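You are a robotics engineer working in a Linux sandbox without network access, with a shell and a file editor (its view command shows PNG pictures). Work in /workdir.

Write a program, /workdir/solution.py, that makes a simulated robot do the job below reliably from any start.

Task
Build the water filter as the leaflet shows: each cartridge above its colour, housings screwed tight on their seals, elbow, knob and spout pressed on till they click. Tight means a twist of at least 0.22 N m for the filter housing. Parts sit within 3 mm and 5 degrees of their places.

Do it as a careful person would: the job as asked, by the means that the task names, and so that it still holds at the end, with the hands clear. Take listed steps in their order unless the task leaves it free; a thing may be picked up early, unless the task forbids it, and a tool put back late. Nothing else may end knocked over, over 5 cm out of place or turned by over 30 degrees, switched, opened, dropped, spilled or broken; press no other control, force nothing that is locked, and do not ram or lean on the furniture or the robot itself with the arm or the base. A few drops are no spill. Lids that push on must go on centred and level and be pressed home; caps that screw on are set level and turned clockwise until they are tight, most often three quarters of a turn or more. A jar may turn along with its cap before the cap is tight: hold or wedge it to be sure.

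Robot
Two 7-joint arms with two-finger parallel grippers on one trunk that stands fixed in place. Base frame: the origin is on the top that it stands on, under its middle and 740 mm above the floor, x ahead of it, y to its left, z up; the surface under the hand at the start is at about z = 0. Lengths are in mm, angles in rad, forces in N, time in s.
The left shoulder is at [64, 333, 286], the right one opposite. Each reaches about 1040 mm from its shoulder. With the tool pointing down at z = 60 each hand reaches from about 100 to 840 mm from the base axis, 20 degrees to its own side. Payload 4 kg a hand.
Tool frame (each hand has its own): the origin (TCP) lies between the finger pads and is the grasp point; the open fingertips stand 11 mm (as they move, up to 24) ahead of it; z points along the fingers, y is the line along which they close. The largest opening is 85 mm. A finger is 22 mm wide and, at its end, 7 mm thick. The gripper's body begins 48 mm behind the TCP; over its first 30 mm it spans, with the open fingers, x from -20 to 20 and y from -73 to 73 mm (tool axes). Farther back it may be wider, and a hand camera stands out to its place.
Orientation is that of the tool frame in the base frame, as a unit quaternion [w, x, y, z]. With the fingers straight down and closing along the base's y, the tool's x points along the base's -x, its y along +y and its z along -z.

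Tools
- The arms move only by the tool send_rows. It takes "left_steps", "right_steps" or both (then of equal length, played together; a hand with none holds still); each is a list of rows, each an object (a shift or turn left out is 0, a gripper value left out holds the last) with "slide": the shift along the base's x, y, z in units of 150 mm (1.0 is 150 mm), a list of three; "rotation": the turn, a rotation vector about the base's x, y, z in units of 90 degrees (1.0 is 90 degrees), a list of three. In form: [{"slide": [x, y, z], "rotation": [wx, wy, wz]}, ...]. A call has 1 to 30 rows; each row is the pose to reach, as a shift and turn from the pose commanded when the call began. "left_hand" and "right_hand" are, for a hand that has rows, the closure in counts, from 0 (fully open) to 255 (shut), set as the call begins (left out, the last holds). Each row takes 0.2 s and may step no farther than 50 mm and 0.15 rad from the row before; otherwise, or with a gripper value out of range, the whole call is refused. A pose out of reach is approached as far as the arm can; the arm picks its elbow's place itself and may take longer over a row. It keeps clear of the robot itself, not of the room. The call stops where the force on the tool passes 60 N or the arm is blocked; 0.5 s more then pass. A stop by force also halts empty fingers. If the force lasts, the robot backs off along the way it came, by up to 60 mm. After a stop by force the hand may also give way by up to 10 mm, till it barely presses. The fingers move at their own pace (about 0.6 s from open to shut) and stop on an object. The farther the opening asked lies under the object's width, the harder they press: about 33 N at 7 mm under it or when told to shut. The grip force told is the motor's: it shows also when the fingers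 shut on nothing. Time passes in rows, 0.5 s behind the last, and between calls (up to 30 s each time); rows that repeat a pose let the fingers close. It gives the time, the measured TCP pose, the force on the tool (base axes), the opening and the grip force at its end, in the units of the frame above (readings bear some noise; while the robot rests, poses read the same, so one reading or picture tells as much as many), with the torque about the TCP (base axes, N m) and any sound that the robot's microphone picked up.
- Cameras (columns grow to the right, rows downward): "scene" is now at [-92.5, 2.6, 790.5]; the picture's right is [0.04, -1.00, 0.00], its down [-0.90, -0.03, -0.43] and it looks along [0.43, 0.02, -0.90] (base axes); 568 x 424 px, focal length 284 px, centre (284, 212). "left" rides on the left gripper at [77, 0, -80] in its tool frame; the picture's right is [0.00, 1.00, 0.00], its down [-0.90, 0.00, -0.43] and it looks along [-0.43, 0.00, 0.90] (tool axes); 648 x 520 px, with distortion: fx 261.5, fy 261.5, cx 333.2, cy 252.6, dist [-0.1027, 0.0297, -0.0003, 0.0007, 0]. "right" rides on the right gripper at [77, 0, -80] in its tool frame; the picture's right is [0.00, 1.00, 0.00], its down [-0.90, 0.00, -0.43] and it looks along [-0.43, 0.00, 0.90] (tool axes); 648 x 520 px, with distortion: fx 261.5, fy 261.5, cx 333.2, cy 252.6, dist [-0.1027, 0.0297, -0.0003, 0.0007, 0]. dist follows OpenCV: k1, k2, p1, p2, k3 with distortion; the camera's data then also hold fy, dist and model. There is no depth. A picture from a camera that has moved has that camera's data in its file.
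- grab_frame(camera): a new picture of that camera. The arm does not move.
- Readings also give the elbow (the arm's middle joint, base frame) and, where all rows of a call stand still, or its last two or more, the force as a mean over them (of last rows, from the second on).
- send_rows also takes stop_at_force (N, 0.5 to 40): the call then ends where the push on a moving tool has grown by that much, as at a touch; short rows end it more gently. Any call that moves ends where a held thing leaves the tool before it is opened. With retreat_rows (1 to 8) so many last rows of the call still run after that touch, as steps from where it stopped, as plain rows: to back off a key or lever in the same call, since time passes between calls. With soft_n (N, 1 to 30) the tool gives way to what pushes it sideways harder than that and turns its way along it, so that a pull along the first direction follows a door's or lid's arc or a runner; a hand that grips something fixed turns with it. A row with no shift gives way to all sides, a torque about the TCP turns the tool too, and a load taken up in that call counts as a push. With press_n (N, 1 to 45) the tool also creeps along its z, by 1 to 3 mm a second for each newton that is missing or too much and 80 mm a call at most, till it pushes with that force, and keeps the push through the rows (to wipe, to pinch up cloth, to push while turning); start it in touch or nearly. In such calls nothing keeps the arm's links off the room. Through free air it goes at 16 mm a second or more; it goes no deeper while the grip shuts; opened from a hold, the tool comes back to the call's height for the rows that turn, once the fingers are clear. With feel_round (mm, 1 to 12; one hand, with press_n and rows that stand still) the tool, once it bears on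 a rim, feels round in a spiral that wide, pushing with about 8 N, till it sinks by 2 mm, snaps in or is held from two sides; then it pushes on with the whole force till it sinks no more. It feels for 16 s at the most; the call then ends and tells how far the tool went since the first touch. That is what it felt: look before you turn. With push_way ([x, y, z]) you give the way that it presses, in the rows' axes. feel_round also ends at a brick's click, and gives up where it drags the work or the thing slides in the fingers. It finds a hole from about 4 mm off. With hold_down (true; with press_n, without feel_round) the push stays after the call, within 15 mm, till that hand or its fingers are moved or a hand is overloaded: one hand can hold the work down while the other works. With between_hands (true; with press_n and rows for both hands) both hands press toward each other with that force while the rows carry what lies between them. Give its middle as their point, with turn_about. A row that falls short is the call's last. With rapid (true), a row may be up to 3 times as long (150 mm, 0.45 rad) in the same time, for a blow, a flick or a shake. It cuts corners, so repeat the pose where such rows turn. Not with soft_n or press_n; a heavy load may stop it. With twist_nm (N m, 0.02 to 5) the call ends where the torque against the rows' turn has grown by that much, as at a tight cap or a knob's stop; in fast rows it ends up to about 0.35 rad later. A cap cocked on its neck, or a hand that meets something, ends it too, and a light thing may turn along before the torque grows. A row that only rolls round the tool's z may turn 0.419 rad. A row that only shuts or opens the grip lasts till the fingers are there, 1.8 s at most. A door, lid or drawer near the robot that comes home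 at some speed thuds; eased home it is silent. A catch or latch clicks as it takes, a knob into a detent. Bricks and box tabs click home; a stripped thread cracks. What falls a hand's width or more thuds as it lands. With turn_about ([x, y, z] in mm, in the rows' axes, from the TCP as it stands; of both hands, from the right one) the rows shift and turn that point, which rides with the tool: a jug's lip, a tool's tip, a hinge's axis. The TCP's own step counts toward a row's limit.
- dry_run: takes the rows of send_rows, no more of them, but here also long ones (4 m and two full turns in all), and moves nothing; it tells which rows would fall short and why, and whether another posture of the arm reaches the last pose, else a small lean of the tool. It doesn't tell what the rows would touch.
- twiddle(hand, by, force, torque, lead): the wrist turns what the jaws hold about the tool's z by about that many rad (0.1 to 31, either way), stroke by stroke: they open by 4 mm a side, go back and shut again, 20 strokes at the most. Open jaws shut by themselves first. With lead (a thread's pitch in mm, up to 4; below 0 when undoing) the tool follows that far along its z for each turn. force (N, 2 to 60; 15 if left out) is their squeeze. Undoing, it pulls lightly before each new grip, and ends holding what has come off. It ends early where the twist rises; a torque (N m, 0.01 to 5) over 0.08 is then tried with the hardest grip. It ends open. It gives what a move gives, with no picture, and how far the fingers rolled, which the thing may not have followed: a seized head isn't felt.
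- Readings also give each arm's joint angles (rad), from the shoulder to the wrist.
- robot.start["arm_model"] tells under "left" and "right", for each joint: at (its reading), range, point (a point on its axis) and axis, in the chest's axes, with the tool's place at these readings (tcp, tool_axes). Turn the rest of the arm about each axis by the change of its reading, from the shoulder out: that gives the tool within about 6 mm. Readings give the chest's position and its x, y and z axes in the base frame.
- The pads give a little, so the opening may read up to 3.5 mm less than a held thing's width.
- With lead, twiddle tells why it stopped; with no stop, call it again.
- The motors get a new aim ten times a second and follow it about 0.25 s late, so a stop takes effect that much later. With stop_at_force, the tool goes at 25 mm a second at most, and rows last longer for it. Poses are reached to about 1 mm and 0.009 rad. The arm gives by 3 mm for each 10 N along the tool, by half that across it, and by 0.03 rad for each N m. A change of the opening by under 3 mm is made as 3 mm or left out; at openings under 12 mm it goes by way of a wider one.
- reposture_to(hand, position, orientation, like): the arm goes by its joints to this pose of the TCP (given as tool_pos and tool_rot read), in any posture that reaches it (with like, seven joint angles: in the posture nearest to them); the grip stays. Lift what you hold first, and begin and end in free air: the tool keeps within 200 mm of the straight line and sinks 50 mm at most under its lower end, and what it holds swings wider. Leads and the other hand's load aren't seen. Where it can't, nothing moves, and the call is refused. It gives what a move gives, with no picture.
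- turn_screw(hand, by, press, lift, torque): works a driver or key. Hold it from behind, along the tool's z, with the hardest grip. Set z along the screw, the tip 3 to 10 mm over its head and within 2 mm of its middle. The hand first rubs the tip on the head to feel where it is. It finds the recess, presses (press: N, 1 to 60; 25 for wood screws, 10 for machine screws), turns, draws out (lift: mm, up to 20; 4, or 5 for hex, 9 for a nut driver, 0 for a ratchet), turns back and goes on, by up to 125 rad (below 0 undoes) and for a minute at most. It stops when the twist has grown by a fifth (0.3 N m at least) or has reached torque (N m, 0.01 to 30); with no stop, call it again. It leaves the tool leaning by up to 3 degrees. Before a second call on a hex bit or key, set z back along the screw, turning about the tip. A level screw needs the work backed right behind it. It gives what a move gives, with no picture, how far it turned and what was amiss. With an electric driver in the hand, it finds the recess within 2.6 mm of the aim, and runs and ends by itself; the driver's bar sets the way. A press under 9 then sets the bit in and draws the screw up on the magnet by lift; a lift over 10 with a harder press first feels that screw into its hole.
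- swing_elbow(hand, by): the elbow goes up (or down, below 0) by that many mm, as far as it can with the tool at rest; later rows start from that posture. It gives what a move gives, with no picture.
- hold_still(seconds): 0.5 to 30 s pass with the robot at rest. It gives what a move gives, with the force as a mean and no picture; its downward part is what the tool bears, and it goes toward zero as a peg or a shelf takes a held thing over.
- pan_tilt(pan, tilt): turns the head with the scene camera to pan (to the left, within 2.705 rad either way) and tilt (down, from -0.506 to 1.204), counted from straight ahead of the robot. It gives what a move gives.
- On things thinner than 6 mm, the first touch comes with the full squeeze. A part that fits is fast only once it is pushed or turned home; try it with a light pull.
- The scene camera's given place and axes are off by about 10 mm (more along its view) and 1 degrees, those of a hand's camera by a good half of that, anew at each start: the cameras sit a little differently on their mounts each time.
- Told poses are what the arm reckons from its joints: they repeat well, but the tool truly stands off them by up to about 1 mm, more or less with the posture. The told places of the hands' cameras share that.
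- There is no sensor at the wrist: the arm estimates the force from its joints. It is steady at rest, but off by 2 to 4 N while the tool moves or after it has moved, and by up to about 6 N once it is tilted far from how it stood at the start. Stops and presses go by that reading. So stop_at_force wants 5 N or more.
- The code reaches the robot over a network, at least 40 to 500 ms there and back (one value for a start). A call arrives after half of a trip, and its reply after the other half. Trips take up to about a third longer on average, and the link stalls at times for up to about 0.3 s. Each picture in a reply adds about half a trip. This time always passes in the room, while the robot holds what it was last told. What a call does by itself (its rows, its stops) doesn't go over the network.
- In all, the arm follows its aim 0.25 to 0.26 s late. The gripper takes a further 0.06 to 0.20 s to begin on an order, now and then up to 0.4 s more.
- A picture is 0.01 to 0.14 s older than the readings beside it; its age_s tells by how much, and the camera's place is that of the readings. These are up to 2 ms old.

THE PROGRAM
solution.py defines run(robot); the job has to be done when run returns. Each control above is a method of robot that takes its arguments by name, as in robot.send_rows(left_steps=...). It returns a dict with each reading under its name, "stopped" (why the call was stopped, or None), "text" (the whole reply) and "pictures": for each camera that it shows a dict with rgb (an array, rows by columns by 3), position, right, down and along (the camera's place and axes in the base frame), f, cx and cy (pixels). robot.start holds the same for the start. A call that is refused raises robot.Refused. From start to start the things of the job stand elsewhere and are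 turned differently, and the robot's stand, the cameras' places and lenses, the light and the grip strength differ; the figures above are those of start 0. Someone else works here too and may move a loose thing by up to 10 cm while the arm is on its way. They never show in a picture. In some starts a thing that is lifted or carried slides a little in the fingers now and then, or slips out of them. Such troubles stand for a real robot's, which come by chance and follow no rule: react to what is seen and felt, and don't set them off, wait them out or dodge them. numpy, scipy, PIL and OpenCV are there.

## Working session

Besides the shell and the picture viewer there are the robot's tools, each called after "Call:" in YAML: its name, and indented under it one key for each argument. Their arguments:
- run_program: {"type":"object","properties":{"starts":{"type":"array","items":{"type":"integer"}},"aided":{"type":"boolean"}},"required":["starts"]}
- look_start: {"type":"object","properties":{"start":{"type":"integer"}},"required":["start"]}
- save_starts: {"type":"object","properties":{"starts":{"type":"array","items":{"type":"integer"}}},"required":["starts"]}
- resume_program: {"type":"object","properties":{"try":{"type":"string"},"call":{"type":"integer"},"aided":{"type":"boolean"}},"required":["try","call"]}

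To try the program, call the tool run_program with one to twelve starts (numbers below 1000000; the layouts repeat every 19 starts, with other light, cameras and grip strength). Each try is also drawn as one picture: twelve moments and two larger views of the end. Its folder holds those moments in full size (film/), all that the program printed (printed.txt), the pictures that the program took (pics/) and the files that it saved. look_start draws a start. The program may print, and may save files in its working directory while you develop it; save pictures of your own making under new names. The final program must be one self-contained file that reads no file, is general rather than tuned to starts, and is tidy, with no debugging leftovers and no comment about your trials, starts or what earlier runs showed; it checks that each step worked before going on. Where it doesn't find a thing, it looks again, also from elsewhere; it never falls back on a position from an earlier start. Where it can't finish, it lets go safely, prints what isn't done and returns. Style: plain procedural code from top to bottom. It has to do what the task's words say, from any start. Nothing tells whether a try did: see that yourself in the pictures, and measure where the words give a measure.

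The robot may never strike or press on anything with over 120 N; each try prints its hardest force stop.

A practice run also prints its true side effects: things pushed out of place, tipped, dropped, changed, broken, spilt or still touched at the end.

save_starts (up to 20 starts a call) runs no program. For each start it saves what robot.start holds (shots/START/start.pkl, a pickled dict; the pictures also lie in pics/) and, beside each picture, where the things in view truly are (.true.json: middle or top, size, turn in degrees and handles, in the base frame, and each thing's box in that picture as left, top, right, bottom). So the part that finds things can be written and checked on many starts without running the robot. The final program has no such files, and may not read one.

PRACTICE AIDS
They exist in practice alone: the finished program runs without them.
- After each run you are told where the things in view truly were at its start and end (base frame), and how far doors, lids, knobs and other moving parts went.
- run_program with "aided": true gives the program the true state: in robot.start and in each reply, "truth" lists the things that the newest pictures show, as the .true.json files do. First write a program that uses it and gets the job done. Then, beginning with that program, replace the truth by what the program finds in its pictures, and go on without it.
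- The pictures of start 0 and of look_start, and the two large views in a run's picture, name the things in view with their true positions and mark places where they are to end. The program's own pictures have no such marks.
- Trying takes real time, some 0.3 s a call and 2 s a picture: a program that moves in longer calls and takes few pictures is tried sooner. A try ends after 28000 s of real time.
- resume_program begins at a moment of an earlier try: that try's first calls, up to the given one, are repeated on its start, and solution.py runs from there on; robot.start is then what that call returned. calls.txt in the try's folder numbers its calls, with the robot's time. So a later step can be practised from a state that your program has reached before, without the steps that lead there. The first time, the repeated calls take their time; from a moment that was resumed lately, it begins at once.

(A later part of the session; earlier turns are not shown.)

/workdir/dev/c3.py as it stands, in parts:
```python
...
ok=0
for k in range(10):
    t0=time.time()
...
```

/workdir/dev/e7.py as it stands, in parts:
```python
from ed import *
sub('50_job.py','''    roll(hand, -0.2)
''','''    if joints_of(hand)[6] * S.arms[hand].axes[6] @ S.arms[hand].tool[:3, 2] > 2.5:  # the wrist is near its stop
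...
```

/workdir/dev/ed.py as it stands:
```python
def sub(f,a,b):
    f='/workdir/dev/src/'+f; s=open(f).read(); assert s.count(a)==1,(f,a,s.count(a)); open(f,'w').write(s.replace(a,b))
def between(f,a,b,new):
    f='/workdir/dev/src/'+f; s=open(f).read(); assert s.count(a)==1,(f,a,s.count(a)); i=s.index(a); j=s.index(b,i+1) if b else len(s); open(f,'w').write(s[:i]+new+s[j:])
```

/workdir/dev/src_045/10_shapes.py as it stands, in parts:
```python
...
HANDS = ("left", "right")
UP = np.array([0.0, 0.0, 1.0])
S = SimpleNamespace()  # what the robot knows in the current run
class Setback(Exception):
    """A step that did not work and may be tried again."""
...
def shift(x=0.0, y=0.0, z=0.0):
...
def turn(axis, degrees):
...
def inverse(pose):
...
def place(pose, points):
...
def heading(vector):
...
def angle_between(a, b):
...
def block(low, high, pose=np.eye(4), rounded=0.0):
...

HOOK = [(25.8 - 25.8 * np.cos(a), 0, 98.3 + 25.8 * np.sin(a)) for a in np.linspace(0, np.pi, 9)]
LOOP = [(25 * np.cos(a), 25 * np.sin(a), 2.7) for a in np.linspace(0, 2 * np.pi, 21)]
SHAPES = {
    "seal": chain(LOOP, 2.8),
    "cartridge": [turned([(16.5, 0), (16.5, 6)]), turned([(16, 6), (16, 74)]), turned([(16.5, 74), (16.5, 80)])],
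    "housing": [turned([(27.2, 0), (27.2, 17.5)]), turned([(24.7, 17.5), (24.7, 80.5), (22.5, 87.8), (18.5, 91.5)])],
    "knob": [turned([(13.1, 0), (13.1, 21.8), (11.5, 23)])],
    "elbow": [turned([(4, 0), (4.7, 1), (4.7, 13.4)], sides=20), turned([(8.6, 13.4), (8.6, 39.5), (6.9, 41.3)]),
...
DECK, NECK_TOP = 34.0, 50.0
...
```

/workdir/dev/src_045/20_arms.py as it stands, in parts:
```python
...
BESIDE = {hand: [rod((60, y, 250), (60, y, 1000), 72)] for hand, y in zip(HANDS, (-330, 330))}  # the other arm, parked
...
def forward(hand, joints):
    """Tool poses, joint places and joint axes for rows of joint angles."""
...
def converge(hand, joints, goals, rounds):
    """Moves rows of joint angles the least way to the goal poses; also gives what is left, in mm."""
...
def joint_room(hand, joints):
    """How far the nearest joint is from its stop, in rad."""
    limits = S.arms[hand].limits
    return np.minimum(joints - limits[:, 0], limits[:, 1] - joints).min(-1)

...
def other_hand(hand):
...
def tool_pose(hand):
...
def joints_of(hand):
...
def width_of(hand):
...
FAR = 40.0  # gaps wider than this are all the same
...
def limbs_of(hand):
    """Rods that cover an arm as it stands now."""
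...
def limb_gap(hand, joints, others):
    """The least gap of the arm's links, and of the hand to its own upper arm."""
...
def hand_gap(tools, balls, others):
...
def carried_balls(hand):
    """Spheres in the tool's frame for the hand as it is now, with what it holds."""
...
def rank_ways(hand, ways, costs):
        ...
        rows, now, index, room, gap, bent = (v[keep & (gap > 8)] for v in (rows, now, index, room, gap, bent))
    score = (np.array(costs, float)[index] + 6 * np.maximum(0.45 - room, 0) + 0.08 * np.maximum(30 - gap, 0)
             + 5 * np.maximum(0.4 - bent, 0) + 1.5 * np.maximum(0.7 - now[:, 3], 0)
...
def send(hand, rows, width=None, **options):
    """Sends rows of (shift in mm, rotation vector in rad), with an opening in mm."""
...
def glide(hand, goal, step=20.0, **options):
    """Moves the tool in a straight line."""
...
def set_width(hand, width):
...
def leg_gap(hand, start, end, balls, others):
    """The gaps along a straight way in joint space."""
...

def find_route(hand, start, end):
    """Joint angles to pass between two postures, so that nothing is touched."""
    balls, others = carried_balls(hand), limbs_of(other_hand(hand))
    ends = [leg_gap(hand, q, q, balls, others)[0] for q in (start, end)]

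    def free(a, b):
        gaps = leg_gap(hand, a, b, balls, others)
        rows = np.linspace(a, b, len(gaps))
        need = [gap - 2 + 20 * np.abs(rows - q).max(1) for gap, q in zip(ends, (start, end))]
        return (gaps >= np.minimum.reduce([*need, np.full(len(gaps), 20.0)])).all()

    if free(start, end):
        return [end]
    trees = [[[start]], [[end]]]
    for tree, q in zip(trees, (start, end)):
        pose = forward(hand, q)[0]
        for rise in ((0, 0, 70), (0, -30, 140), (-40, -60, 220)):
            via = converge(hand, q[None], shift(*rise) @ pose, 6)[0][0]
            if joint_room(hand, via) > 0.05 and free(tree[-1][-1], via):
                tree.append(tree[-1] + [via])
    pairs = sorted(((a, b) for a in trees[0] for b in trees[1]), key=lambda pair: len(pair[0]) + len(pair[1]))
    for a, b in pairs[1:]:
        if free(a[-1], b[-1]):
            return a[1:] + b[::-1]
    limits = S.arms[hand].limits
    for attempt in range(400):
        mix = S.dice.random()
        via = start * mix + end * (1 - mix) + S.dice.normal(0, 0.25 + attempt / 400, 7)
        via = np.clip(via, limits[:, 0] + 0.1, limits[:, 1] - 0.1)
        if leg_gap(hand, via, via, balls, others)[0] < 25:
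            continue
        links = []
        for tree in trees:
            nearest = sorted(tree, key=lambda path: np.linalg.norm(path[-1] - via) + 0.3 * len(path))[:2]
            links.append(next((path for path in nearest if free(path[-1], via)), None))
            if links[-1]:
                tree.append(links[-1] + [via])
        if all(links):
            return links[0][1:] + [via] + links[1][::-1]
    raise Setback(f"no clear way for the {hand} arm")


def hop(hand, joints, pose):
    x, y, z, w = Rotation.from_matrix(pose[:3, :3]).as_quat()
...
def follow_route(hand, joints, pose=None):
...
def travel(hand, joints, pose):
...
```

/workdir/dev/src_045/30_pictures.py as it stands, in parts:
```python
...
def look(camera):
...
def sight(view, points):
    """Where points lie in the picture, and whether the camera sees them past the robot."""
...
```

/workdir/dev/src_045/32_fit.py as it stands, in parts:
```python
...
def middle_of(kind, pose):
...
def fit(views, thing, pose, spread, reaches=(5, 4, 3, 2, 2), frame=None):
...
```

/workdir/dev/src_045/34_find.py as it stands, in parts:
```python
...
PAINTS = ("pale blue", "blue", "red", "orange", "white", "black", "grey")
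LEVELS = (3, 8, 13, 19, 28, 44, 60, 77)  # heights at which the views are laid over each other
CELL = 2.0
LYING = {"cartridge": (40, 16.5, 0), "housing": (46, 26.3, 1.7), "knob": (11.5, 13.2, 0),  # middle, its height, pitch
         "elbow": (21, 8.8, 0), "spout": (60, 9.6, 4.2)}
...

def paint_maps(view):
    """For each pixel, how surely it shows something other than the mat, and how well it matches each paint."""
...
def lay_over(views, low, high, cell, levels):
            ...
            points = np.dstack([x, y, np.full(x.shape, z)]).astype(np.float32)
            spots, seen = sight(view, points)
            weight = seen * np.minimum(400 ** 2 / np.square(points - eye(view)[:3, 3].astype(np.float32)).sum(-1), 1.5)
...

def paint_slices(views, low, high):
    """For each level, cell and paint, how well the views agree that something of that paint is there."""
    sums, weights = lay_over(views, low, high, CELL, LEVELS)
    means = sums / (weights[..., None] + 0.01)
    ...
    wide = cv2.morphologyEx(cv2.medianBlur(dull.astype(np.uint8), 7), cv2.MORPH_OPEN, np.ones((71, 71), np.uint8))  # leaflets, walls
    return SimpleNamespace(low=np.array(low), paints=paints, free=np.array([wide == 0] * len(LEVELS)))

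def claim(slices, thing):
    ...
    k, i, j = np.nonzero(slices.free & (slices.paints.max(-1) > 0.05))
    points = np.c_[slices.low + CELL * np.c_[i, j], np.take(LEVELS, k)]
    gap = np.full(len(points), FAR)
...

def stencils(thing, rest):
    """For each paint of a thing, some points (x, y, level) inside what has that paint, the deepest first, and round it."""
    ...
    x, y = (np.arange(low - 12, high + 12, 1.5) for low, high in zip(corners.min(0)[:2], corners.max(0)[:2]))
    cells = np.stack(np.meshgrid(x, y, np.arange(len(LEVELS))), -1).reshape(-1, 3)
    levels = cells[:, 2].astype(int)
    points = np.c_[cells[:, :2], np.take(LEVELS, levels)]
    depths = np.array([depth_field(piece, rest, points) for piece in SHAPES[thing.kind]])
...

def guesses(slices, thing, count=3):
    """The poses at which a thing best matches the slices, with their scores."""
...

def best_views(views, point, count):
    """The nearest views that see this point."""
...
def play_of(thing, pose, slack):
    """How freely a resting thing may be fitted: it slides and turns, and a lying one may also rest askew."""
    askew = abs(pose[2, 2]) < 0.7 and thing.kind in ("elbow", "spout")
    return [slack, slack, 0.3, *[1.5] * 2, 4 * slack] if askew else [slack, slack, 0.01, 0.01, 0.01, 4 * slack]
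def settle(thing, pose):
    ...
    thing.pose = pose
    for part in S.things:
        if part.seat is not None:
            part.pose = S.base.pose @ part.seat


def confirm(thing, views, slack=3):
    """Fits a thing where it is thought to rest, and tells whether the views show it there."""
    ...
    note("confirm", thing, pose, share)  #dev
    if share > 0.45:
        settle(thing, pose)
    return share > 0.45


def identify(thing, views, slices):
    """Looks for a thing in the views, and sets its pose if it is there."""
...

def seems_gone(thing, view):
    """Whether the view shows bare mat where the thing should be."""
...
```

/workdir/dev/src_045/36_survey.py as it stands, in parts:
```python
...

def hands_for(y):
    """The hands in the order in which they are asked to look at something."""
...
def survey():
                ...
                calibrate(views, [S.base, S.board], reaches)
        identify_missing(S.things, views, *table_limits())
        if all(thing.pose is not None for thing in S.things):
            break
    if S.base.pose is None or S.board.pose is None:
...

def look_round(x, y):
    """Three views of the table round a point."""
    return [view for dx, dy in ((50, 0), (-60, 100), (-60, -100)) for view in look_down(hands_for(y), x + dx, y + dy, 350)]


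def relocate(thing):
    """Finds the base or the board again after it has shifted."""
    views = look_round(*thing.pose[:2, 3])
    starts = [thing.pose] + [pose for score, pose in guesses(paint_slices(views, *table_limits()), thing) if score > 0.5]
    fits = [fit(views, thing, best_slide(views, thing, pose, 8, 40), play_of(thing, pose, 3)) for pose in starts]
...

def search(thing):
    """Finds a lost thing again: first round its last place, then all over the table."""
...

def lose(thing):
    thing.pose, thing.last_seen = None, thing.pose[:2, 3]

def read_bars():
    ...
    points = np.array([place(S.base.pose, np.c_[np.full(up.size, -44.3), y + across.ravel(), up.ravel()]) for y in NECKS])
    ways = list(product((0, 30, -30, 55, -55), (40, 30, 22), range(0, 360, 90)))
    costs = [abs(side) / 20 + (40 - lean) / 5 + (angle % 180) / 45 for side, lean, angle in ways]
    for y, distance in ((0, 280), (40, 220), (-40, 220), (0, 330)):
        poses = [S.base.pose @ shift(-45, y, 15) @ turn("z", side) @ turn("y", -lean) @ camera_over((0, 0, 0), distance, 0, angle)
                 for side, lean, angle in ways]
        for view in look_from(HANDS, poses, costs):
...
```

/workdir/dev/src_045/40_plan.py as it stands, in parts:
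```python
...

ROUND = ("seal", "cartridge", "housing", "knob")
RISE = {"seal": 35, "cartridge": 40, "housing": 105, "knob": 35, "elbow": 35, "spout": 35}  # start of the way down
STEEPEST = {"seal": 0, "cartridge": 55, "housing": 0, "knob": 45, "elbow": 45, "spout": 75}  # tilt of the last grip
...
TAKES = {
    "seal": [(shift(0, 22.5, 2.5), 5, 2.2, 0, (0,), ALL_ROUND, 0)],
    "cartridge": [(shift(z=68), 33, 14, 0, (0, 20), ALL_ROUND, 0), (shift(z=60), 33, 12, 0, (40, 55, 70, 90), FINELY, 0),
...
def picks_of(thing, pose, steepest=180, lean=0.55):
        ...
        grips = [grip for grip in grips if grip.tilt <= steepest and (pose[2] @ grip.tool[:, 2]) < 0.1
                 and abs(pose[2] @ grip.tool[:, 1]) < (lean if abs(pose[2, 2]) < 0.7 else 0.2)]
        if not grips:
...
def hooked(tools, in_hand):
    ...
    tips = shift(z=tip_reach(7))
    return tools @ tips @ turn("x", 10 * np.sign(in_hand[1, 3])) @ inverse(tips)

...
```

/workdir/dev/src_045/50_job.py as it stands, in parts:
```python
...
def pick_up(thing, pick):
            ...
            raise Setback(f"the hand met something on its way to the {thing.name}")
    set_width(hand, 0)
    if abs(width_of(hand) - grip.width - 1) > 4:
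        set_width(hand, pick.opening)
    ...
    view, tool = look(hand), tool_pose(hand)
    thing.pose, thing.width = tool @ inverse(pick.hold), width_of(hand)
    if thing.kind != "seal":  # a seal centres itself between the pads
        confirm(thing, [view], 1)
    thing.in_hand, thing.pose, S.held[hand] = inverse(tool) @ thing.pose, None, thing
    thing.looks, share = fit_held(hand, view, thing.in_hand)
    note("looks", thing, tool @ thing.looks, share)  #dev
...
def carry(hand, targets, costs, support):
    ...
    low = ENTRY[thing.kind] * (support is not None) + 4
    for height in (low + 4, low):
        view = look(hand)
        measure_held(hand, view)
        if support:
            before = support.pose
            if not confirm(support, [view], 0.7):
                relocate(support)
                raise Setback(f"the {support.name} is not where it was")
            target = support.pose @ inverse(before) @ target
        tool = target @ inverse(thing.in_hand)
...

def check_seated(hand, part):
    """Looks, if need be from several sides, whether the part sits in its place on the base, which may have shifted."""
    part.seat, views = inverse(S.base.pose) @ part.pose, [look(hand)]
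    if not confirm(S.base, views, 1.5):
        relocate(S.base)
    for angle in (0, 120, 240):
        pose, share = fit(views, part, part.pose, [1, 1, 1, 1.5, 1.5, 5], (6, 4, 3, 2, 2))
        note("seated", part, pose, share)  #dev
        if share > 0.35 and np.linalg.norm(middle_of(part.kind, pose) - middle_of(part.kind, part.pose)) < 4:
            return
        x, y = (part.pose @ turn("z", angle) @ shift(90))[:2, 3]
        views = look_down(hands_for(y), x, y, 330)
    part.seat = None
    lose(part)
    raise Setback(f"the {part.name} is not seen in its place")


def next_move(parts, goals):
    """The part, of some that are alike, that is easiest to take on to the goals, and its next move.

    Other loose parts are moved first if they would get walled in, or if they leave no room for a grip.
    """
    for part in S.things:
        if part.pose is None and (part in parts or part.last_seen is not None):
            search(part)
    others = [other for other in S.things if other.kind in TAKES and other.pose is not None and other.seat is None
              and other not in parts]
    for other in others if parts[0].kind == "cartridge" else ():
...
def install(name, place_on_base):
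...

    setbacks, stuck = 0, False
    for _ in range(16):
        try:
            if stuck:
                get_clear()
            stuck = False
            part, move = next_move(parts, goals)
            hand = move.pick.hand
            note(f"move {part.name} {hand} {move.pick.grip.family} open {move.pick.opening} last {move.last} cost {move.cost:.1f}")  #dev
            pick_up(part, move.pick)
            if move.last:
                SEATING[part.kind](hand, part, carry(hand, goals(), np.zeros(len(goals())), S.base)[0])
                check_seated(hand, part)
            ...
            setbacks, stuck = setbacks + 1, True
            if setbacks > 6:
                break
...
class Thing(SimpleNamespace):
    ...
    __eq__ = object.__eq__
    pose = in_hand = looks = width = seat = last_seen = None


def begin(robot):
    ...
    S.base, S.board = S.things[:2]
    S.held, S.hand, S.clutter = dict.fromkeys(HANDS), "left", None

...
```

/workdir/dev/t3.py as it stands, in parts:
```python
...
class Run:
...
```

```bash
cd /workdir/dev; cat > e1.py <<'E'
from ed import *
f='20_arms.py'
sub(f,'''    """How far the nearest joint is from its stop, in rad."""
    limits = S.arms[hand].limits
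    return np.minimum(joints - limits[:, 0], limits[:, 1] - joints).min(-1)''','''    """How far the nearest joint is from its stop, in rad; the elbow needs less of that than the others."""
    limits = S.arms[hand].limits
    return (np.minimum(joints - limits[:, 0], limits[:, 1] - joints) * [1, 1, 1, 2.5, 1, 1, 1]).min(-1)''')
sub(f,'''    score = (np.array(costs, float)[index] + 6''','''    costs = costs + S.doubt * S.dice.random(len(ways))  # after setbacks, other ways get their chance
    score = (costs[index] + 6''')
between(f,'def find_route(','def hop(','''def find_route(hand, start, end):
    """Joint angles to pass between two postures so that nothing is touched, by growing a tree of paths from each."""
    balls, others, limits = carried_balls(hand), limbs_of(other_hand(hand)), S.arms[hand].limits
    ends = [leg_gap(hand, q, q, balls, others)[0] for q in (start, end)]

    def advance(a, b):
        gaps = leg_gap(hand, a, b, balls, others)
        rows = np.linspace(a, b, len(gaps))
        need = [gap - 2 + 20 * np.abs(rows - q).max(1) for gap, q in zip(ends, (start, end))]
        blocked = np.flatnonzero(gaps < np.minimum.reduce([*need, np.full(len(gaps), 20.0)]))
        return rows[max(blocked[0] - 3, 0)] if len(blocked) else b

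    def free(a, b):
        return advance(a, b) is b

    def shortened(path):
        if len(path) < 2:
            return []
        k = next((k for k in range(len(path) - 1, 1, -1) if free(path[0], path[k])), 1)
        return [path[k]] + shortened(path[k:])

    if free(start, end):
        return [end]
    trees = [[[start]], [[end]]]
    for tree, q in zip(trees, (start, end)):
        pose = forward(hand, q)[0]
        for rise in ((0, 0, 70), (0, -30, 140), (-40, -60, 220)):
            via = converge(hand, q[None], shift(*rise) @ pose, 6)[0][0]
            if joint_room(hand, via) > 0.05 and free(tree[-1][-1], via):
                tree.append(tree[-1] + [via])
    for a, b in sorted(product(*trees), key=lambda pair: len(pair[0]) + len(pair[1]))[1:]:
        if free(a[-1], b[-1]):
            return a[1:] + b[::-1]
    for attempt in range(400):
        mix = S.dice.random(7)
        via = start * mix + end * (1 - mix) + S.dice.normal(0, 0.2 + attempt / 200, 7)
        via = np.clip(via, limits[:, 0] + 0.1, limits[:, 1] - 0.1)
        for tree in trees[::(-1) ** attempt]:
            goal, nearest = via, min(tree, key=lambda path: np.linalg.norm(path[-1] - via))
            via = advance(nearest[-1], goal)
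            tree.append(nearest + [via])
        if via is goal:
            return shortened(trees[0][-1] + trees[1][-1][-2::-1])
    raise Setback(f"no clear way for the {hand} arm")


''')
f='40_plan.py'
sub(f,'''    "seal": [(shift(0, 22.5, 2.5), 5, 2.2, 0, (0,), ALL_ROUND, 0)],''','''    "seal": [(shift(0, 20, 2.5) @ turn("x", -lean) @ shift(y=2.5), 5, 2.2, 0, (0,), ALL_ROUND, lean / 2) for lean in (0, 10)],''')
sub(f,'''(lean if abs(pose[2, 2]) < 0.7 else 0.2)''','''(lean if abs(pose[2, 2]) < 0.995 else 0.2)''')
sub(f,'''turn("x", 10 * np.sign''','''turn("x", 12 * np.sign''')
f='50_job.py'
sub(f,'''    S.held, S.hand, S.clutter = dict.fromkeys(HANDS), "left", None''','''    S.held, S.hand, S.clutter, S.doubt = dict.fromkeys(HANDS), "left", None, 0''')
E
python e1.py; python c3.py | tail -12
```

```text
fail 15.27011251449585
4 10.00868535041809
4 10.226659297943115
5 11.929786920547485
4 4.048601150512695
3 7.55011773109436
4 10.123958110809326
4 7.1950860023498535
5 6.683048486709595
3 7.086923599243164
[  40.   40.   30.   -1.  -31.  -59.  -82. -106. -118. -112.  -87.  -62.  -38.  -21.   -3.   15.   30.   12.    2.    1.  -10.  -12.   -2.   15.   38.   40.   40.   40.
   40.   40.   33.]
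```

```bash
cd /workdir/dev; cat >> c3.py <<'E'
q=joints_of(hand)
for h in HANDS: t,p,a=forward(h,joints_of(h)); print(h,p[0,[1,3,5]].round(0).tolist(),t[0,:3,3].round(0))
for j in range(7):
    for s in (-1,1):
        e=q.copy(); e[j]+=s*1.2; print(j,s,leg_gap(hand,q,e,balls,others)[::3].round(0))
rows=np.linspace(q,end,12); t,p,a=forward(hand,rows)
print(p[:,5].round(0).tolist()); print(t[:,:3,3].round(0).tolist())
print(limb_gap(hand,rows,others).round(0),hand_gap(t,balls,others).round(0),hand_gap(t,balls,[]).round(0))
E
sed -i 's/for k in range(10):/for k in range(0):/' c3.py; python c3.py | tail -20
```

```text
   40.   40.   33.]
left [[65.0, 332.0, 286.0], [74.0, 322.0, 706.0], [-77.0, 224.0, 964.0]] [-377.  213.  891.]
right [[65.0, -333.0, 286.0], [73.0, -320.0, 706.0], [173.0, -161.0, 959.0]] [ 478. -210.  965.]
0 -1 [ 40.  40.  40.   6. -20. -55. -60. -62. -50. -29. -29.]
0 1 [  40.   40.   40.   40.   28.   -8.  -46.  -94. -137. -177. -211.]
1 -1 [  40.   40.   17.  -27.  -72. -139. -201. -259. -310. -355. -392.]
1 1 [  40.   22.  -31.  -59.  -85.  -75.  -27.  -36.  -60.  -88. -105.]
2 -1 [  40.   40.   40.   40.   22.  -16.  -54. -101. -144. -183. -216.]
2 1 [ 40.  40.  36.   2. -27. -55. -68. -70. -47. -44. -46.]
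3 -1 [ 40.  40.  40.  40.  26.  -3. -26. -47. -63. -72. -75.]
3 1 [40. 40. 38. 30. 25. 23. 23. 24. 26. 33. 40.]
4 -1 [40. 40. 40. 40. 40. 40. 40. 40. 40. 28. 13.]
4 1 [ 40.  40.  40.  40.  38.  17.  -1. -28. -50. -55. -49.]
5 -1 [ 40.  40.  40.  40.  40.  40.  14. -13. -40. -64. -85.]
5 1 [40. 40. 40. 40. 40. 40. 40. 40. 40. 40. 40.]
6 -1 [40. 40. 40. 40. 40. 40. 40. 40. 40. 40. 40.]
6 1 [40. 40. 40. 40. 40. 40. 40. 40. 40. 40. 40.]
[[-77.0, 224.0, 964.0], [-72.0, 158.0, 938.0], [-59.0, 94.0, 905.0], [-37.0, 35.0, 865.0], [-7.0, -17.0, 818.0], [29.0, -59.0, 767.0], [69.0, -91.0, 711.0], [111.0, -111.0, 651.0], [153.0, -119.0, 591.0], [193.0, -116.0, 530.0], [230.0, -101.0, 471.0], [260.0, -76.0, 415.0]]
[[-377.0, 213.0, 891.0], [-360.0, 96.0, 842.0], [-323.0, -10.0, 781.0], [-269.0, -100.0, 711.0], [-203.0, -170.0, 634.0], [-128.0, -218.0, 552.0], [-49.0, -244.0, 468.0], [28.0, -246.0, 385.0], [101.0, -228.0, 306.0], [166.0, -192.0, 231.0], [219.0, -140.0, 164.0], [260.0, -76.0, 105.0]]
[ 40.  14. -43. -65. -54. -10.  40.  40.  40.  40.  40.  40.] [  40.    7.  -70. -118.  -64.   -1.   23.    1.   -5.   40.   40.   33.] [  40.    7.  -70. -118.  -64.   -1.   40.   40.   13.   40.   40.   33.]
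```

```bash
cd /workdir/dev; cat > e2.py <<'E'
from ed import *
f='20_arms.py'
between(f,'''    others, tools = limbs_of(other_hand(hand)), forward(hand, rows)[0]
''','''def travel(''','''    others, (tools, points, _) = limbs_of(other_hand(hand)), forward(hand, rows)
    gap = np.minimum(limb_gap(hand, rows, others), hand_gap(tools, carried_balls(hand), others))
    x, y, z = tools[:, :3, 3].T
    astray = np.maximum([200 - x, 60 - points[:, 5, 0], 100 - y * (0.5 if hand == "left" else -0.5), 900 - z], 0).sum(0)
    follow_route(hand, rows[np.argmin(np.linalg.norm(rows - now, axis=1) + 0.3 * (FAR - gap) + 0.02 * astray)])


''')
E
python e2.py; cat > c4.py <<'E'
# route statistics offline: park + travel between logged working postures
exec(open('t3.py').read())
for name in sys.argv[1:]:
    r=Run(name); nt=[n for n in r.notes if n['text']=='found'][-1]; r.world(nt); r.clutter(); S.furniture=[block((S.base_place[0]+380,-900,0),(1200,900,1200))]
    def swing_to(hand,joints,pose=None):
        global dist
        dist+=np.linalg.norm(joints-joints_of(hand)); S.read[hand+'_joint angles']=joints
    r.state(nt['n']); seq=[]
    for i,l in enumerate(r.L[:-1]):
        if l['name']=='reposture_to' and r.L[i+1]['name']=='grab_frame': seq.append((l['args']['hand'],np.array(l['args']['like'])))
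    T=[];dist=0;fails=0;P=[]
    for h,q in seq:
        if leg_gap(h,q,q,carried_balls(h),BESIDE[h])[0]<3: continue
        t0=time.time()
        try: travel(h,q,None)
        except Setback as e: fails+=1; print(e)
        T.append(time.time()-t0); P.append(forward(other_hand(h),joints_of(other_hand(h)))[0][0,:3,3].round(0).tolist())
    print(name,len(T),'fails',fails,'max',np.sort(T)[-4:].round(1),'sum',round(sum(T)),'dist',round(dist)); print(sorted(set(map(tuple,P))))
E
python c4.py 042_start5 042_start38 042_start7
```

```text
042_start5 52 fails 0 max [0.2 0.3 0.3 4.6] sum 10 dist 134
[(454.0, 266.0, 1015.0), (487.0, 401.0, 969.0), (493.0, 325.0, 965.0), (495.0, 391.0, 960.0), (497.0, -285.0, 960.0), (499.0, 312.0, 960.0), (500.0, 363.0, 954.0), (505.0, -268.0, 966.0), (513.0, 257.0, 950.0), (514.0, -427.0, 893.0), (528.0, -378.0, 900.0), (531.0, -230.0, 878.0), (537.0, -293.0, 884.0)]
042_start38 102 fails 0 max [1.2 3.3 3.8 4.3] sum 23 dist 307
[(480.0, 202.0, 960.0), (482.0, 209.0, 960.0), (486.0, -249.0, 955.0), (490.0, -270.0, 955.0), (492.0, -409.0, 960.0), (493.0, -304.0, 955.0), (496.0, 229.0, 940.0), (499.0, -382.0, 952.0), (499.0, -345.0, 960.0), (499.0, -334.0, 960.0), (526.0, 159.0, 855.0), (528.0, 202.0, 870.0), (539.0, -338.0, 908.0)]
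042_start7 45 fails 0 max [0.2 0.2 0.4 4.1] sum 7 dist 120
[(455.0, 264.0, 1014.0), (486.0, -223.0, 960.0), (492.0, 252.0, 960.0), (495.0, 392.0, 960.0), (499.0, 312.0, 960.0), (501.0, 373.0, 944.0), (503.0, -383.0, 949.0), (506.0, 404.0, 933.0), (511.0, 249.0, 951.0), (528.0, -273.0, 929.0), (533.0, -237.0, 878.0), (534.0, -255.0, 891.0), (537.0, -293.0, 884.0)]
```

```bash
cd /workdir/dev; cat > e3.py <<'E'
from ed import *
f='34_find.py'
sub(f,'''LEVELS = (3, 8, 13, 19, 28, 44, 60, 77)  # heights at which the views are laid over each other
''','''LEVELS = (3, 8, 13, 19, 28, 44, 60, 77)  # heights at which the views are laid over each other
FINE_LEVELS = range(2, 110, 4)
''')
sub(f,'''def paint_maps(view):''','''def fallen_poses(kind):
    """The ways in which a thing that fell may lean on others, with its lowest point at height 0, and their turns."""
    tilts = {"seal": (0, 8, 16, 25, 35, 50, 70), "cartridge": range(0, 91, 15), "spout": range(60, 121, 15)}
    points, found = np.vstack([piece.points for piece in SHAPES[kind]]), []
    for tilt, roll in product(tilts.get(kind, range(0, 181, 20)), [0] if kind in ROUND else range(0, 360, 30)):
        rest = turn("y", tilt) @ turn("z", roll)
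        turns = range(0, 360, 8 if kind == "spout" else 15) if tilt % 180 or kind not in ROUND else [0]
        found.append((shift(z=-place(rest, points)[:, 2].min()) @ rest, turns))
    return found


def paint_maps(view):''')
sub(f,'''def paint_slices(views, low, high):''','''def paint_slices(views, low, high, levels=LEVELS):''')
sub(f,'''lay_over(views, low, high, CELL, LEVELS)''','''lay_over(views, low, high, CELL, levels)''')
sub(f,'''    return SimpleNamespace(low=np.array(low), paints=paints, free=np.array([wide == 0] * len(LEVELS)))''','''    return SimpleNamespace(low=np.array(low), levels=np.array(levels), paints=paints, free=np.array([wide == 0] * len(levels)))''')
sub(f,'''np.c_[i, j], np.take(LEVELS, k)]''','''np.c_[i, j], slices.levels[k]]''')
sub(f,'''def stencils(thing, rest):''','''def stencils(thing, rest, heights):''')
sub(f,'''np.meshgrid(x, y, np.arange(len(LEVELS)))''','''np.meshgrid(x, y, np.flatnonzero(heights < corners[:, 2].max() + 4))''')
sub(f,'''points = np.c_[cells[:, :2], np.take(LEVELS, levels)]''','''points = np.c_[cells[:, :2], heights[levels]]''')
between(f,'def guesses(','def best_views(','''def guesses(slices, thing, fallen=False):
    """The poses at which a thing best matches the slices, with their scores. A fallen thing may rest at any height."""
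    _, rows, columns = slices.free.shape
    strides = [columns, 1, rows * columns]
    images = {paint: np.array([slices.paints[..., PAINTS.index(paint)]] * 2) for paint in thing.paints}
    for image in images.values():
        image[0] *= slices.free
    found = []
    for rest, turns in fallen_poses(thing.kind) if fallen else resting_poses(thing.kind):
        parts = stencils(thing, rest, slices.levels)
        paint, (anchor, *_), _ = parts[0]
        seeds = np.argwhere(images[paint][0, int(anchor[2]):][:14 if fallen else 1] > (0.6 if fallen else 0.3))
        starts = S.dice.permutation(seeds)[:2500, [1, 2, 0]]
        poses = [turn("z", angle) @ shift(*-anchor[:2]) for angle in turns]
        scores = np.zeros((len(poses), len(starts)))
        for score, pose in zip(scores, poses):
            for paint, *stencil in parts:
                for image, points, weight in zip(images[paint], stencil, (1, -0.8)):
                    steps = np.rint(place(pose, points) / [CELL, CELL, 1]).astype(int) @ strides
                    score += image.take((starts @ strides)[:, None] + steps, mode="clip").mean(1) * weight / len(parts)
        for _ in range(min(3, len(starts))):
            a, b = np.unravel_index(np.argmax(scores), scores.shape)
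            spot = shift(*(slices.low + CELL * starts[b, :2]), slices.levels[starts[b, 2]] - slices.levels[0])
            found.append((scores[a, b], spot @ poses[a] @ rest))
            scores[:, np.linalg.norm(starts - starts[b], axis=1) < 25 / CELL] = -1
    return sorted(found, key=lambda pair: -pair[0])


''')
sub(f,'''    askew = abs(pose[2, 2])''','''    if thing.fallen:
        return [slack, slack, 0.7, 2, 2, 4 * slack]
    askew = abs(pose[2, 2])''')
between(f,'def identify(','def seems_gone(','''def best_match(thing, views, slices, fallen):
    """The best of the guesses for a thing once they are fitted to the views, and the share of its outline that fits."""
    options, fits = guesses(slices, thing, fallen), [(0, None, 0)]
    for score, pose in options[:10 if fallen else 6]:
        if score > max(0.45, options[0][0] - 0.2):
            play = [4, 4, 4, 15, 15, 15] if fallen else play_of(thing, pose, 4)
            pose, share = fit(best_views(views, middle_of(thing.kind, pose), 5), thing, pose, play)
            note(f"  guess {score:.2f} {fallen}", thing, pose, share)  #dev
            if share > 0.52:
                fits.append((score + share, pose, share))
    return max(fits, key=lambda found: found[0])[1:]


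def free_slices(views, low, high, levels=LEVELS):
    slices = paint_slices(views, low, high, levels)
    for thing in S.things:
        if thing.pose is not None:
            claim(slices, thing)
    return slices


def identify(things, views, slices, may_have_fallen=False):
    """Looks for missing things in the views, and sets the poses of those that are there."""
    for thing in things:
        thing.fallen = False
        thing.pose, share = best_match(thing, views, slices, False)
        if may_have_fallen and share < 0.85:
            pose, more = best_match(thing, views, slices, True)
            if more > share + 0.08:
                thing.pose, thing.fallen = pose, True
        if thing.pose is not None:
            claim(slices, thing)


def missing():
    return [thing for thing in S.things if thing.pose is None and thing not in S.held.values()]


''')
f='36_survey.py'
sub(f,'''        identify_missing(S.things, views, *table_limits())
        if all(thing.pose is not None for thing in S.things):
''','''        identify(missing(), views, free_slices(views, *table_limits()))
        if not missing():
''')
sub(f,'''def hands_for(y):''','''def look_aslant(hands, frame, distance, sides, leans):
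    """A list with a view of a frame's origin from its -x side. Earlier sides and leans are preferred."""
    ways = list(product(enumerate(sides), enumerate(leans), range(0, 360, 90)))
    poses = [frame @ turn("z", side) @ turn("y", -lean) @ camera_over((0, 0, 0), distance, 0, angle)
             for (_, side), (_, lean), angle in ways]
    return look_from(hands, poses, [0.8 * i + 2 * j + angle % 180 / 45 for (i, _), (j, _), angle in ways])


def hands_for(y):''')
between(f,'def look_round(','def relocate(','''def look_round(x, y):
    """Views of a place on the table, from above and aslant from three sides."""
    views = look_down(hands_for(y), x, y, 330)
    for side in (0, 120, 240):
        views += look_aslant(hands_for(y), shift(x, y, 20) @ turn("z", side), 290, (0, 25, -25), (30, 22, 14))
    return views


''')
between(f,'def search(','def lose(','''def check_loose_things(views):
    for thing in S.things:
        if thing.pose is not None and thing.seat is None:
            near = best_views(views, middle_of(thing.kind, thing.pose), 3)
            if len(near) > 1 and not confirm(thing, near) and any(seems_gone(thing, view) for view in near):
                lose(thing)


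def likely_places(thing):
    """Where a lost thing is sought: at its last place, then wherever the whole table shows something like it."""
    if thing.last_seen is not None:
        yield thing.last_seen
    views = scan_table(S.dice.uniform(0, 100))
    check_loose_things(views)
    places = []
    for score, pose in guesses(free_slices(views, *table_limits()), thing):
        spot = middle_of(thing.kind, pose)[:2]
        if len(places) < 3 and all(np.linalg.norm(spot - other) > 100 for other in places):
            places.append(spot)
    yield from places


def search(thing):
    """Finds a lost thing again, and any others that are missing and lie near it."""
    for spot in likely_places(thing):
        views = look_round(*spot)
        check_loose_things(views)
        identify(missing(), views, free_slices(views, spot - 200, spot + 200, FINE_LEVELS), True)
        if thing.pose is not None:
            note("refound", thing, thing.pose, thing.fallen)  #dev
            return
    raise Setback(f"the {thing.name} was not found")


''')
between(f,'''    ways = list(product((0, 30, -30, 55, -55)''','''            spots, seen = sight(view, points)''','''    for y, distance in ((0, 280), (40, 220), (-40, 220), (0, 330)):
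        for view in look_aslant(HANDS, S.base.pose @ shift(-45, y, 15), distance, (0, 30, -30, 55, -55), (40, 30, 22)):
''')
sub(f,'''    thing.pose, thing.last_seen = None, thing.pose[:2, 3]''','''    thing.pose, thing.last_seen = None, middle_of(thing.kind, thing.pose)[:2]''')
sub('40_plan.py','''ROUND = ("seal", "cartridge", "housing", "knob")
''','')
sub('10_shapes.py','''HOOK = [''','''ROUND = ("seal", "cartridge", "housing", "knob")
HOOK = [''')
sub('50_job.py','''    pose = in_hand = looks = width = seat = last_seen = None
''','''    pose = in_hand = looks = width = seat = last_seen = None
    fallen = False
''')
E
python e3.py; cat > c5.py <<'E'
exec(open('t3.py').read())
def note(text,thing=None,pose=None,share=0):
    if thing is not None and 'guess' in text: print(text,thing.name,f'{share:.2f}',middle_of(thing.kind,pose).round(1),f'tilt {angle_between(pose[:3,2],UP):.0f} dir {heading(pose[:3,2]):.0f}')
for name,n in (('042_start6',211),('042_start38',222)):
    r=Run(name); nt=[x for x in r.notes if x['n']<=n][-1]; r.world(nt); th=S.held['right']; S.held['right']=None
    P=[i for i in r.pics if i>n][:3]; V=[r.view(i) for i in P]; r.state(n); spot=tool_pose('right')[:2,3]
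    print(name,P,spot,[ (np.round(t['centre'],1).tolist(),t['tilt']) for t in V[0].truth if t['name']=='housing seal'])
    t0=time.process_time(); sl=free_slices(V,spot-200,spot+200,FINE_LEVELS); print(time.process_time()-t0)
    identify(missing(),V,sl,True); print(time.process_time()-t0,th.fallen,None if th.pose is None else middle_of('seal',th.pose))
E
python c5.py
```

```text
042_start6 [223, 227, 230] [367.  132.7] [([292.0, 101.0, 9.0], 14), ([365.0, 194.0, 37.0], 0), ([261.0, -10.0, 19.0], 0)]
5.534754569
  guess 0.57 False seal 0.68 [292.9  99.2  18.7] tilt 0 dir 104
  guess 0.75 True seal 0.97 [261.  -10.7  20.2] tilt 0 dir 111
  guess 0.73 True seal 0.91 [291.7 100.6   8.9] tilt 11 dir 14
  guess 0.73 True seal 0.88 [261.4  -9.9  24.4] tilt 11 dir 138
  guess 0.69 True seal 0.98 [261.1 -10.7  20.3] tilt 1 dir 119
  guess 0.67 True seal 0.83 [261.8  -9.5  26.8] tilt 15 dir 119
  guess 0.65 True seal 0.92 [291.6 100.6   9. ] tilt 11 dir 16
  guess 0.63 True seal 0.91 [291.7 100.6   8.9] tilt 12 dir 15
  guess 0.60 True seal 0.86 [261.4 -10.3  24.7] tilt 8 dir -159
  guess 0.60 True seal 0.90 [291.8 100.6   8.6] tilt 12 dir 5
  guess 0.60 True seal 0.78 [262.3  -8.8  31.5] tilt 18 dir 139
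9.930445946999999 True [261.03 -10.68  20.2 ]
042_start38 [235, 240, 244] [306.2  26.9] [([324.0, 48.0, 37.0], 0), ([364.0, 95.0, 37.0], 0), ([255.0, -91.0, 19.0], 0)]
5.3639903429999976
  guess 0.77 True seal 0.94 [255.2 -90.9  19.1] tilt 1 dir 111
  guess 0.76 True seal 0.99 [324.7  48.6  37.3] tilt 0 dir 86
  guess 0.76 True seal 0.94 [255.3 -90.9  19.2] tilt 1 dir 110
  guess 0.75 True seal 0.94 [255.3 -90.8  19.3] tilt 1 dir 123
  guess 0.64 True seal 0.99 [324.7  48.6  37.3] tilt 0 dir 100
  guess 0.63 True seal 1.00 [324.7  48.6  37.3] tilt 0 dir -149
  guess 0.61 True seal 0.81 [254.5 -90.6  25.5] tilt 15 dir -143
  guess 0.58 True seal 0.75 [258.2 -87.9  28.3] tilt 4 dir -142
  guess 0.58 True seal 0.99 [324.7  48.6  37.3] tilt 0 dir 167
  guess 0.57 True seal 0.78 [254.2 -90.4  28.6] tilt 21 dir 177
10.068759131 True [324.72  48.63  37.28]
```

```bash
cd /workdir/dev; cat > e4.py <<'E'
from ed import *
f='34_find.py'
sub(f,'''    options, fits = guesses(slices, thing, fallen), [(0, None, 0)]
''','''    known = np.array([middle_of(other.kind, other.pose) for other in S.things if other.pose is not None])

    def unknown(pose):
        return np.linalg.norm(known - middle_of(thing.kind, pose), axis=1).min() > 12

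    options, fits = [(score, pose) for score, pose in guesses(slices, thing, fallen) if unknown(pose)], [(0, None, 0)]
''')
sub(f,'''            if share > 0.52:
                fits''','''            if share > 0.52 and unknown(pose):
                fits''')
sub(f,'''    known = np.array([middle_of(other.kind, other.pose) for other in S.things if other.pose is not None])

    def unknown(pose):
        return np.linalg.norm(known - middle_of(thing.kind, pose), axis=1).min() > 12
''','''    known = [middle_of(thing.kind, other.pose) for other in S.things if other.kind == thing.kind and other.pose is not None]

    def unknown(pose):
        return all(np.linalg.norm(middle - middle_of(thing.kind, pose)) > 14 for middle in known)
''')
f='50_job.py'
sub(f,'''    set_width(hand, 0)
    if abs(width_of(hand) - grip.width - 1) > 4:''','''    if thing.kind == "seal":  # the fingertips go down till they just touch what the seal lies on
        glide(hand, back(tool, -2), 1)
        send(hand, [(max(tool_pose(hand)[2, 3] - back(tool, -2)[2, 3], 0) * UP, np.zeros(3))])
    set_width(hand, 0)
    if abs(width_of(hand) - grip.width - 1) > 4:''')
sub(f,'''    thing.pose, thing.width = tool @ inverse(pick.hold), width_of(hand)
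    if thing.kind != "seal":  # a seal centres itself between the pads
        confirm(thing, [view], 1)
    thing.in_hand, thing.pose, S.held[hand] = inverse(tool) @ thing.pose, None, thing
''','''    thing.pose, thing.width = tool @ inverse(pick.hold), width_of(hand)
    if thing.kind != "seal":  # a seal centres itself between the pads
        confirm(thing, [view], 1)
    thing.in_hand, thing.pose, thing.fallen, S.held[hand] = inverse(tool) @ thing.pose, None, False, thing
''')
sub(f,'''    for height in (low + 4, low):
        view = look(hand)
        measure_held(hand, view)
        if support:
            before = support.pose
            if not confirm(support, [view], 0.7):
                relocate(support)
                raise Setback(f"the {support.name} is not where it was")
''','''    for height in (low + 4, low):
        view = look(hand)
        measure_held(hand, view)
        if support:
            before = support.pose
            if not confirm(support, [view], 0.7, 0.3):
                relocate(support)
                raise Setback(f"the {support.name} is not where it was")
''')
between(f,'def check_seated(','def next_move(','''def check_seated(hand, part):
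    """Looks, if need be from several sides, whether the part sits in its place on the base, which may have shifted."""
    part.seat, views = inverse(S.base.pose) @ part.pose, [look(hand)]
    if not confirm(S.base, views, 1.5):
        relocate(S.base)
    for again in (False, True):
        views = look_round(*part.pose[:2, 3]) if again else views
        pose, share = fit(views, part, part.pose, [1, 1, 1, 1.5, 1.5, 5], (6, 4, 3, 2, 2))
        note("seated", part, pose, share)  #dev
        if share > 0.35 and np.linalg.norm(middle_of(part.kind, pose) - middle_of(part.kind, part.pose)) < 4:
            return
    part.seat = None
    lose(part)
    raise Setback(f"the {part.name} is not seen in its place")


def fell_into_place(parts, place_on_base):
    """Whether one of these seals lies flat round the neck already."""
    seat = shift(*place_on_base[:2, 3], DECK)
    for part in parts:
        if part.kind == "seal" and np.linalg.norm(middle_of("seal", part.pose) - middle_of("seal", S.base.pose @ seat)) < 3:
            part.seat, part.pose = seat, S.base.pose @ seat
            return True
    return False


''')
sub(f,'''    for part in S.things:
        if part.pose is None and (part in parts or part.last_seen is not None):
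            search(part)
    others''','''    others''')
sub(f,'''            stuck = False
            part, move''','''            stuck = False
            for part in S.things:
                if part.pose is None and (part in parts or part.last_seen is not None):
                    search(part)
            if fell_into_place(parts, place_on_base):
                return True
            part, move''')
sub(f,'''    setbacks, stuck = 0, False
    for _ in range(16):
        try:
''','''    setbacks, stuck = 0, False
    for _ in range(24):
        S.doubt = 1.5 * max(setbacks - 1, 0)
        try:
''')
sub(f,"if setbacks > 6:","if setbacks > 8:")
f='34_find.py'
sub(f,"def confirm(thing, views, slack=3):","def confirm(thing, views, slack=3, least=0.45):")
sub(f,'''    if share > 0.45:
        settle(thing, pose)
    return share > 0.45''','''    if share > least:
        settle(thing, pose)
    return share > least''')
E
python e4.py; python c5.py | grep -v guess; grep -h "confirm filter base\|confirm seal board" ../runs/042*/dbg.txt | awk '{print $7}' | sort -n | head -20 | tr '\n' ' '; grep -n -B3 -A8 "relocate" ../runs/042_start5/dbg.txt | cut -c1-170
```

```text
042_start6 [223, 227, 230] [367.  132.7] [([292.0, 101.0, 9.0], 14), ([365.0, 194.0, 37.0], 0), ([261.0, -10.0, 19.0], 0)]
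4.7784953549999996
7.002750391 False [292.87  99.22  18.7 ]
042_start38 [235, 240, 244] [306.2  26.9] [([324.0, 48.0, 37.0], 0), ([364.0, 95.0, 37.0], 0), ([255.0, -91.0, 19.0], 0)]
4.050392628999999
7.889129646000001 True [324.72  48.63  37.28]
0.43 0.54 0.56 0.65 0.66 0.68 0.70 0.70 0.70 0.71 0.72 0.72 0.74 0.75 0.75 0.75 0.76 0.77 0.77 0.78 237- 666 p666 1446.0 held 0 prior elbow 0.99 at 370.0,-199.8,59.3 tilt 89.9 yaw -90.3 | err -1.0,0.2,-0.7 true tilt 90 yaw -90.0
238- 680 p680 1471.2 held 0 prior elbow 0.92 at 239.2,215.7,67.5 tilt 0.1 yaw -178.5 | err -0.8,-0.3,0.5 true tilt 1 yaw -89.0
239- 680 p680 1471.2 confirm seal board 0.43 at 252.8,66.3,12.0 tilt 0.0 yaw 1.8 | err 1.8,0.3,0.0 true tilt 0 yaw -89.0
240: 702 p702 1510.0 relocate seal board 0.85 at 251.4,66.9,12.0 tilt 0.0 yaw 1.5 | err 0.4,0.9,0.0 true tilt 0 yaw -89.0
241- 702 p702 1510.0 SETBACK the seal board is not where it was
242- 703 p703 1510.0 held 0 prior elbow 0.97 at 524.8,375.7,954.0 tilt 128.8 yaw -63.1 | err -0.2,-0.3,-1.0 true tilt 129 yaw -128.0
243- 719 p719 1551.9 held 0 prior elbow 0.96 at 249.5,-181.6,44.1 tilt 90.2 yaw 90.1 | err 0.5,0.4,0.1 true tilt 90 yaw 83.0
244- 722 p722 1555.5 held 0 prior elbow 0.91 at 249.3,-181.5,15.5 tilt 90.0 yaw 90.0 | err 0.3,0.5,-0.5 true tilt 90 yaw 92.0
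245- 728 p728 1563.7 confirm elbow 0.92 at 250.2,-180.6,8.9 tilt 89.9 yaw 89.7 | err 0.2,0.4,0.9 true tilt 90 yaw 90.0
246- 728 p728 1563.7 move elbow right (2, 45, 0, 270) open 58.5 last False cost 13.0
247- 761 p761 1640.4 confirm elbow 0.97 at 250.4,-180.9,9.0 tilt 89.8 yaw 89.5 | err 0.4,0.1,1.0 true tilt 90 yaw 90.0
248- 763 p763 1643.2 confirm elbow 0.98 at 250.1,-180.6,9.2 tilt 90.2 yaw 89.2 | err 0.1,0.4,1.2 true tilt 90 yaw 90.0
```

```bash
cd /workdir/dev; python c5.py | head -16; grep -n "seal" ../runs/042_start6/dbg.txt | sed -n 1,60p | cut -c1-150 | grep -v "guess\|board" | tail -22
```

```text
042_start6 [223, 227, 230] [367.  132.7] [([292.0, 101.0, 9.0], 14), ([365.0, 194.0, 37.0], 0), ([261.0, -10.0, 19.0], 0)]
5.83030605
  guess 0.57 False seal 0.68 [292.9  99.2  18.7] tilt 0 dir 104
  guess 0.60 True seal 0.78 [262.3  -8.8  31.5] tilt 18 dir 139
  guess 0.59 True seal 0.86 [261.7 -10.   27.4] tilt 12 dir -163
  guess 0.54 True seal 0.62 [258.8  -9.2  35.3] tilt 32 dir 167
  guess 0.49 True seal 0.37 [444.1 -30.1  68.3] tilt 68 dir 88
8.659298463 False [292.87  99.22  18.7 ]
042_start38 [235, 240, 244] [306.2  26.9] [([324.0, 48.0, 37.0], 0), ([364.0, 95.0, 37.0], 0), ([255.0, -91.0, 19.0], 0)]
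3.952604593
  guess 0.76 True seal 0.99 [324.7  48.6  37.3] tilt 0 dir 86
  guess 0.64 True seal 0.99 [324.7  48.6  37.3] tilt 0 dir 100
  guess 0.63 True seal 1.00 [324.7  48.6  37.3] tilt 0 dir -149
  guess 0.61 True seal 0.81 [254.5 -90.6  25.5] tilt 15 dir -143
  guess 0.58 True seal 0.75 [258.2 -87.9  28.3] tilt 4 dir -142
  guess 0.58 True seal 0.99 [324.7  48.6  37.3] tilt 0 dir 167
81: 242 p242  443.3 confirm seal 0.57 at 291.7,100.3,18.5 tilt 0.0 yaw 1.7 | err -0.3,-0.7,9.5 true tilt 14 yaw 80.0
82: 244 p244  445.9 confirm seal 0.46 at 291.6,99.9,18.5 tilt 0.0 yaw -3.8 | err -0.4,-1.1,9.5 true tilt 14 yaw 80.0
84: 247 p244  451.9 SETBACK the seal was not gripped as meant
95: 269 p269  487.0 confirm seal 0.97 at 260.4,-10.8,18.5 tilt 0.0 yaw -0.3 | err -0.6,-0.8,-0.5 true tilt 0 yaw -85.0
98: 269 p269  487.0 move seal right (0, 0, 180, 0) open 18.0 last True cost 4.0
99: 281 p281  519.3 confirm seal 0.57 at 291.6,99.4,18.5 tilt 0.0 yaw 8.2 | err -0.4,-1.6,9.5 true tilt 14 yaw 80.0
100: 283 p283  522.0 confirm seal 0.52 at 291.9,99.5,18.5 tilt 0.0 yaw 6.5 | err -0.1,-1.5,9.5 true tilt 14 yaw 80.0
102: 286 p283  527.1 SETBACK the seal was not gripped as meant
113: 308 p308  561.0 confirm seal 0.98 at 260.5,-10.6,18.5 tilt 0.0 yaw -0.9 | err -0.5,-0.6,-0.5 true tilt 0 yaw -85.0
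116: 308 p308  561.0 move seal right (0, 0, 180, 0) open 18.0 last True cost 4.0
117: 320 p320  591.4 confirm seal 0.55 at 292.2,99.5,18.5 tilt 0.0 yaw 3.4 | err 0.2,-1.5,9.5 true tilt 14 yaw 80.0
123: 332 p332  608.1 confirm seal 0.94 at 258.4,-11.1,18.5 tilt 0.0 yaw -4.0 | err -2.6,-1.1,-0.5 true tilt 0 yaw -85.0
128: 332 p332  608.1 move seal right (0, 0, 180, 0) open 18.0 last True cost 3.8
129: 338 p338  626.4 confirm seal 0.58 at 291.8,99.8,18.5 tilt 0.0 yaw 1.7 | err -0.2,-1.2,9.5 true tilt 14 yaw 80.0
130: 340 p340  629.1 confirm seal 0.47 at 291.6,100.0,18.5 tilt 0.0 yaw -2.4 | err -0.4,-1.0,9.5 true tilt 14 yaw 80.0
132: 343 p340  634.2 SETBACK the seal was not gripped as meant
143: 363 p363  665.0 confirm seal 0.97 at 260.5,-10.9,18.5 tilt 0.0 yaw -2.9 | err -0.5,-0.9,-0.5 true tilt 0 yaw -85.0
146: 363 p363  665.0 move seal right (0, 0, 180, 0) open 18.0 last True cost 4.0
147: 375 p375  697.4 confirm seal 0.55 at 292.0,99.6,18.5 tilt 0.0 yaw 5.4 | err -0.0,-1.4,9.5 true tilt 14 yaw 80.0
148: 377 p377  700.3 confirm seal 0.45 at 291.7,99.6,18.5 tilt 0.0 yaw 2.9 | err -0.3,-1.4,9.5 true tilt 14 yaw 80.0
150: 380 p377  705.6 SETBACK the seal was not gripped as meant
161: 402 p402  740.4 confirm seal 0.98 at 260.1,-10.9,18.5 tilt 0.0 yaw -2.2 | err -0.9,-0.9,-0.5 true tilt 0 yaw -85.0
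```

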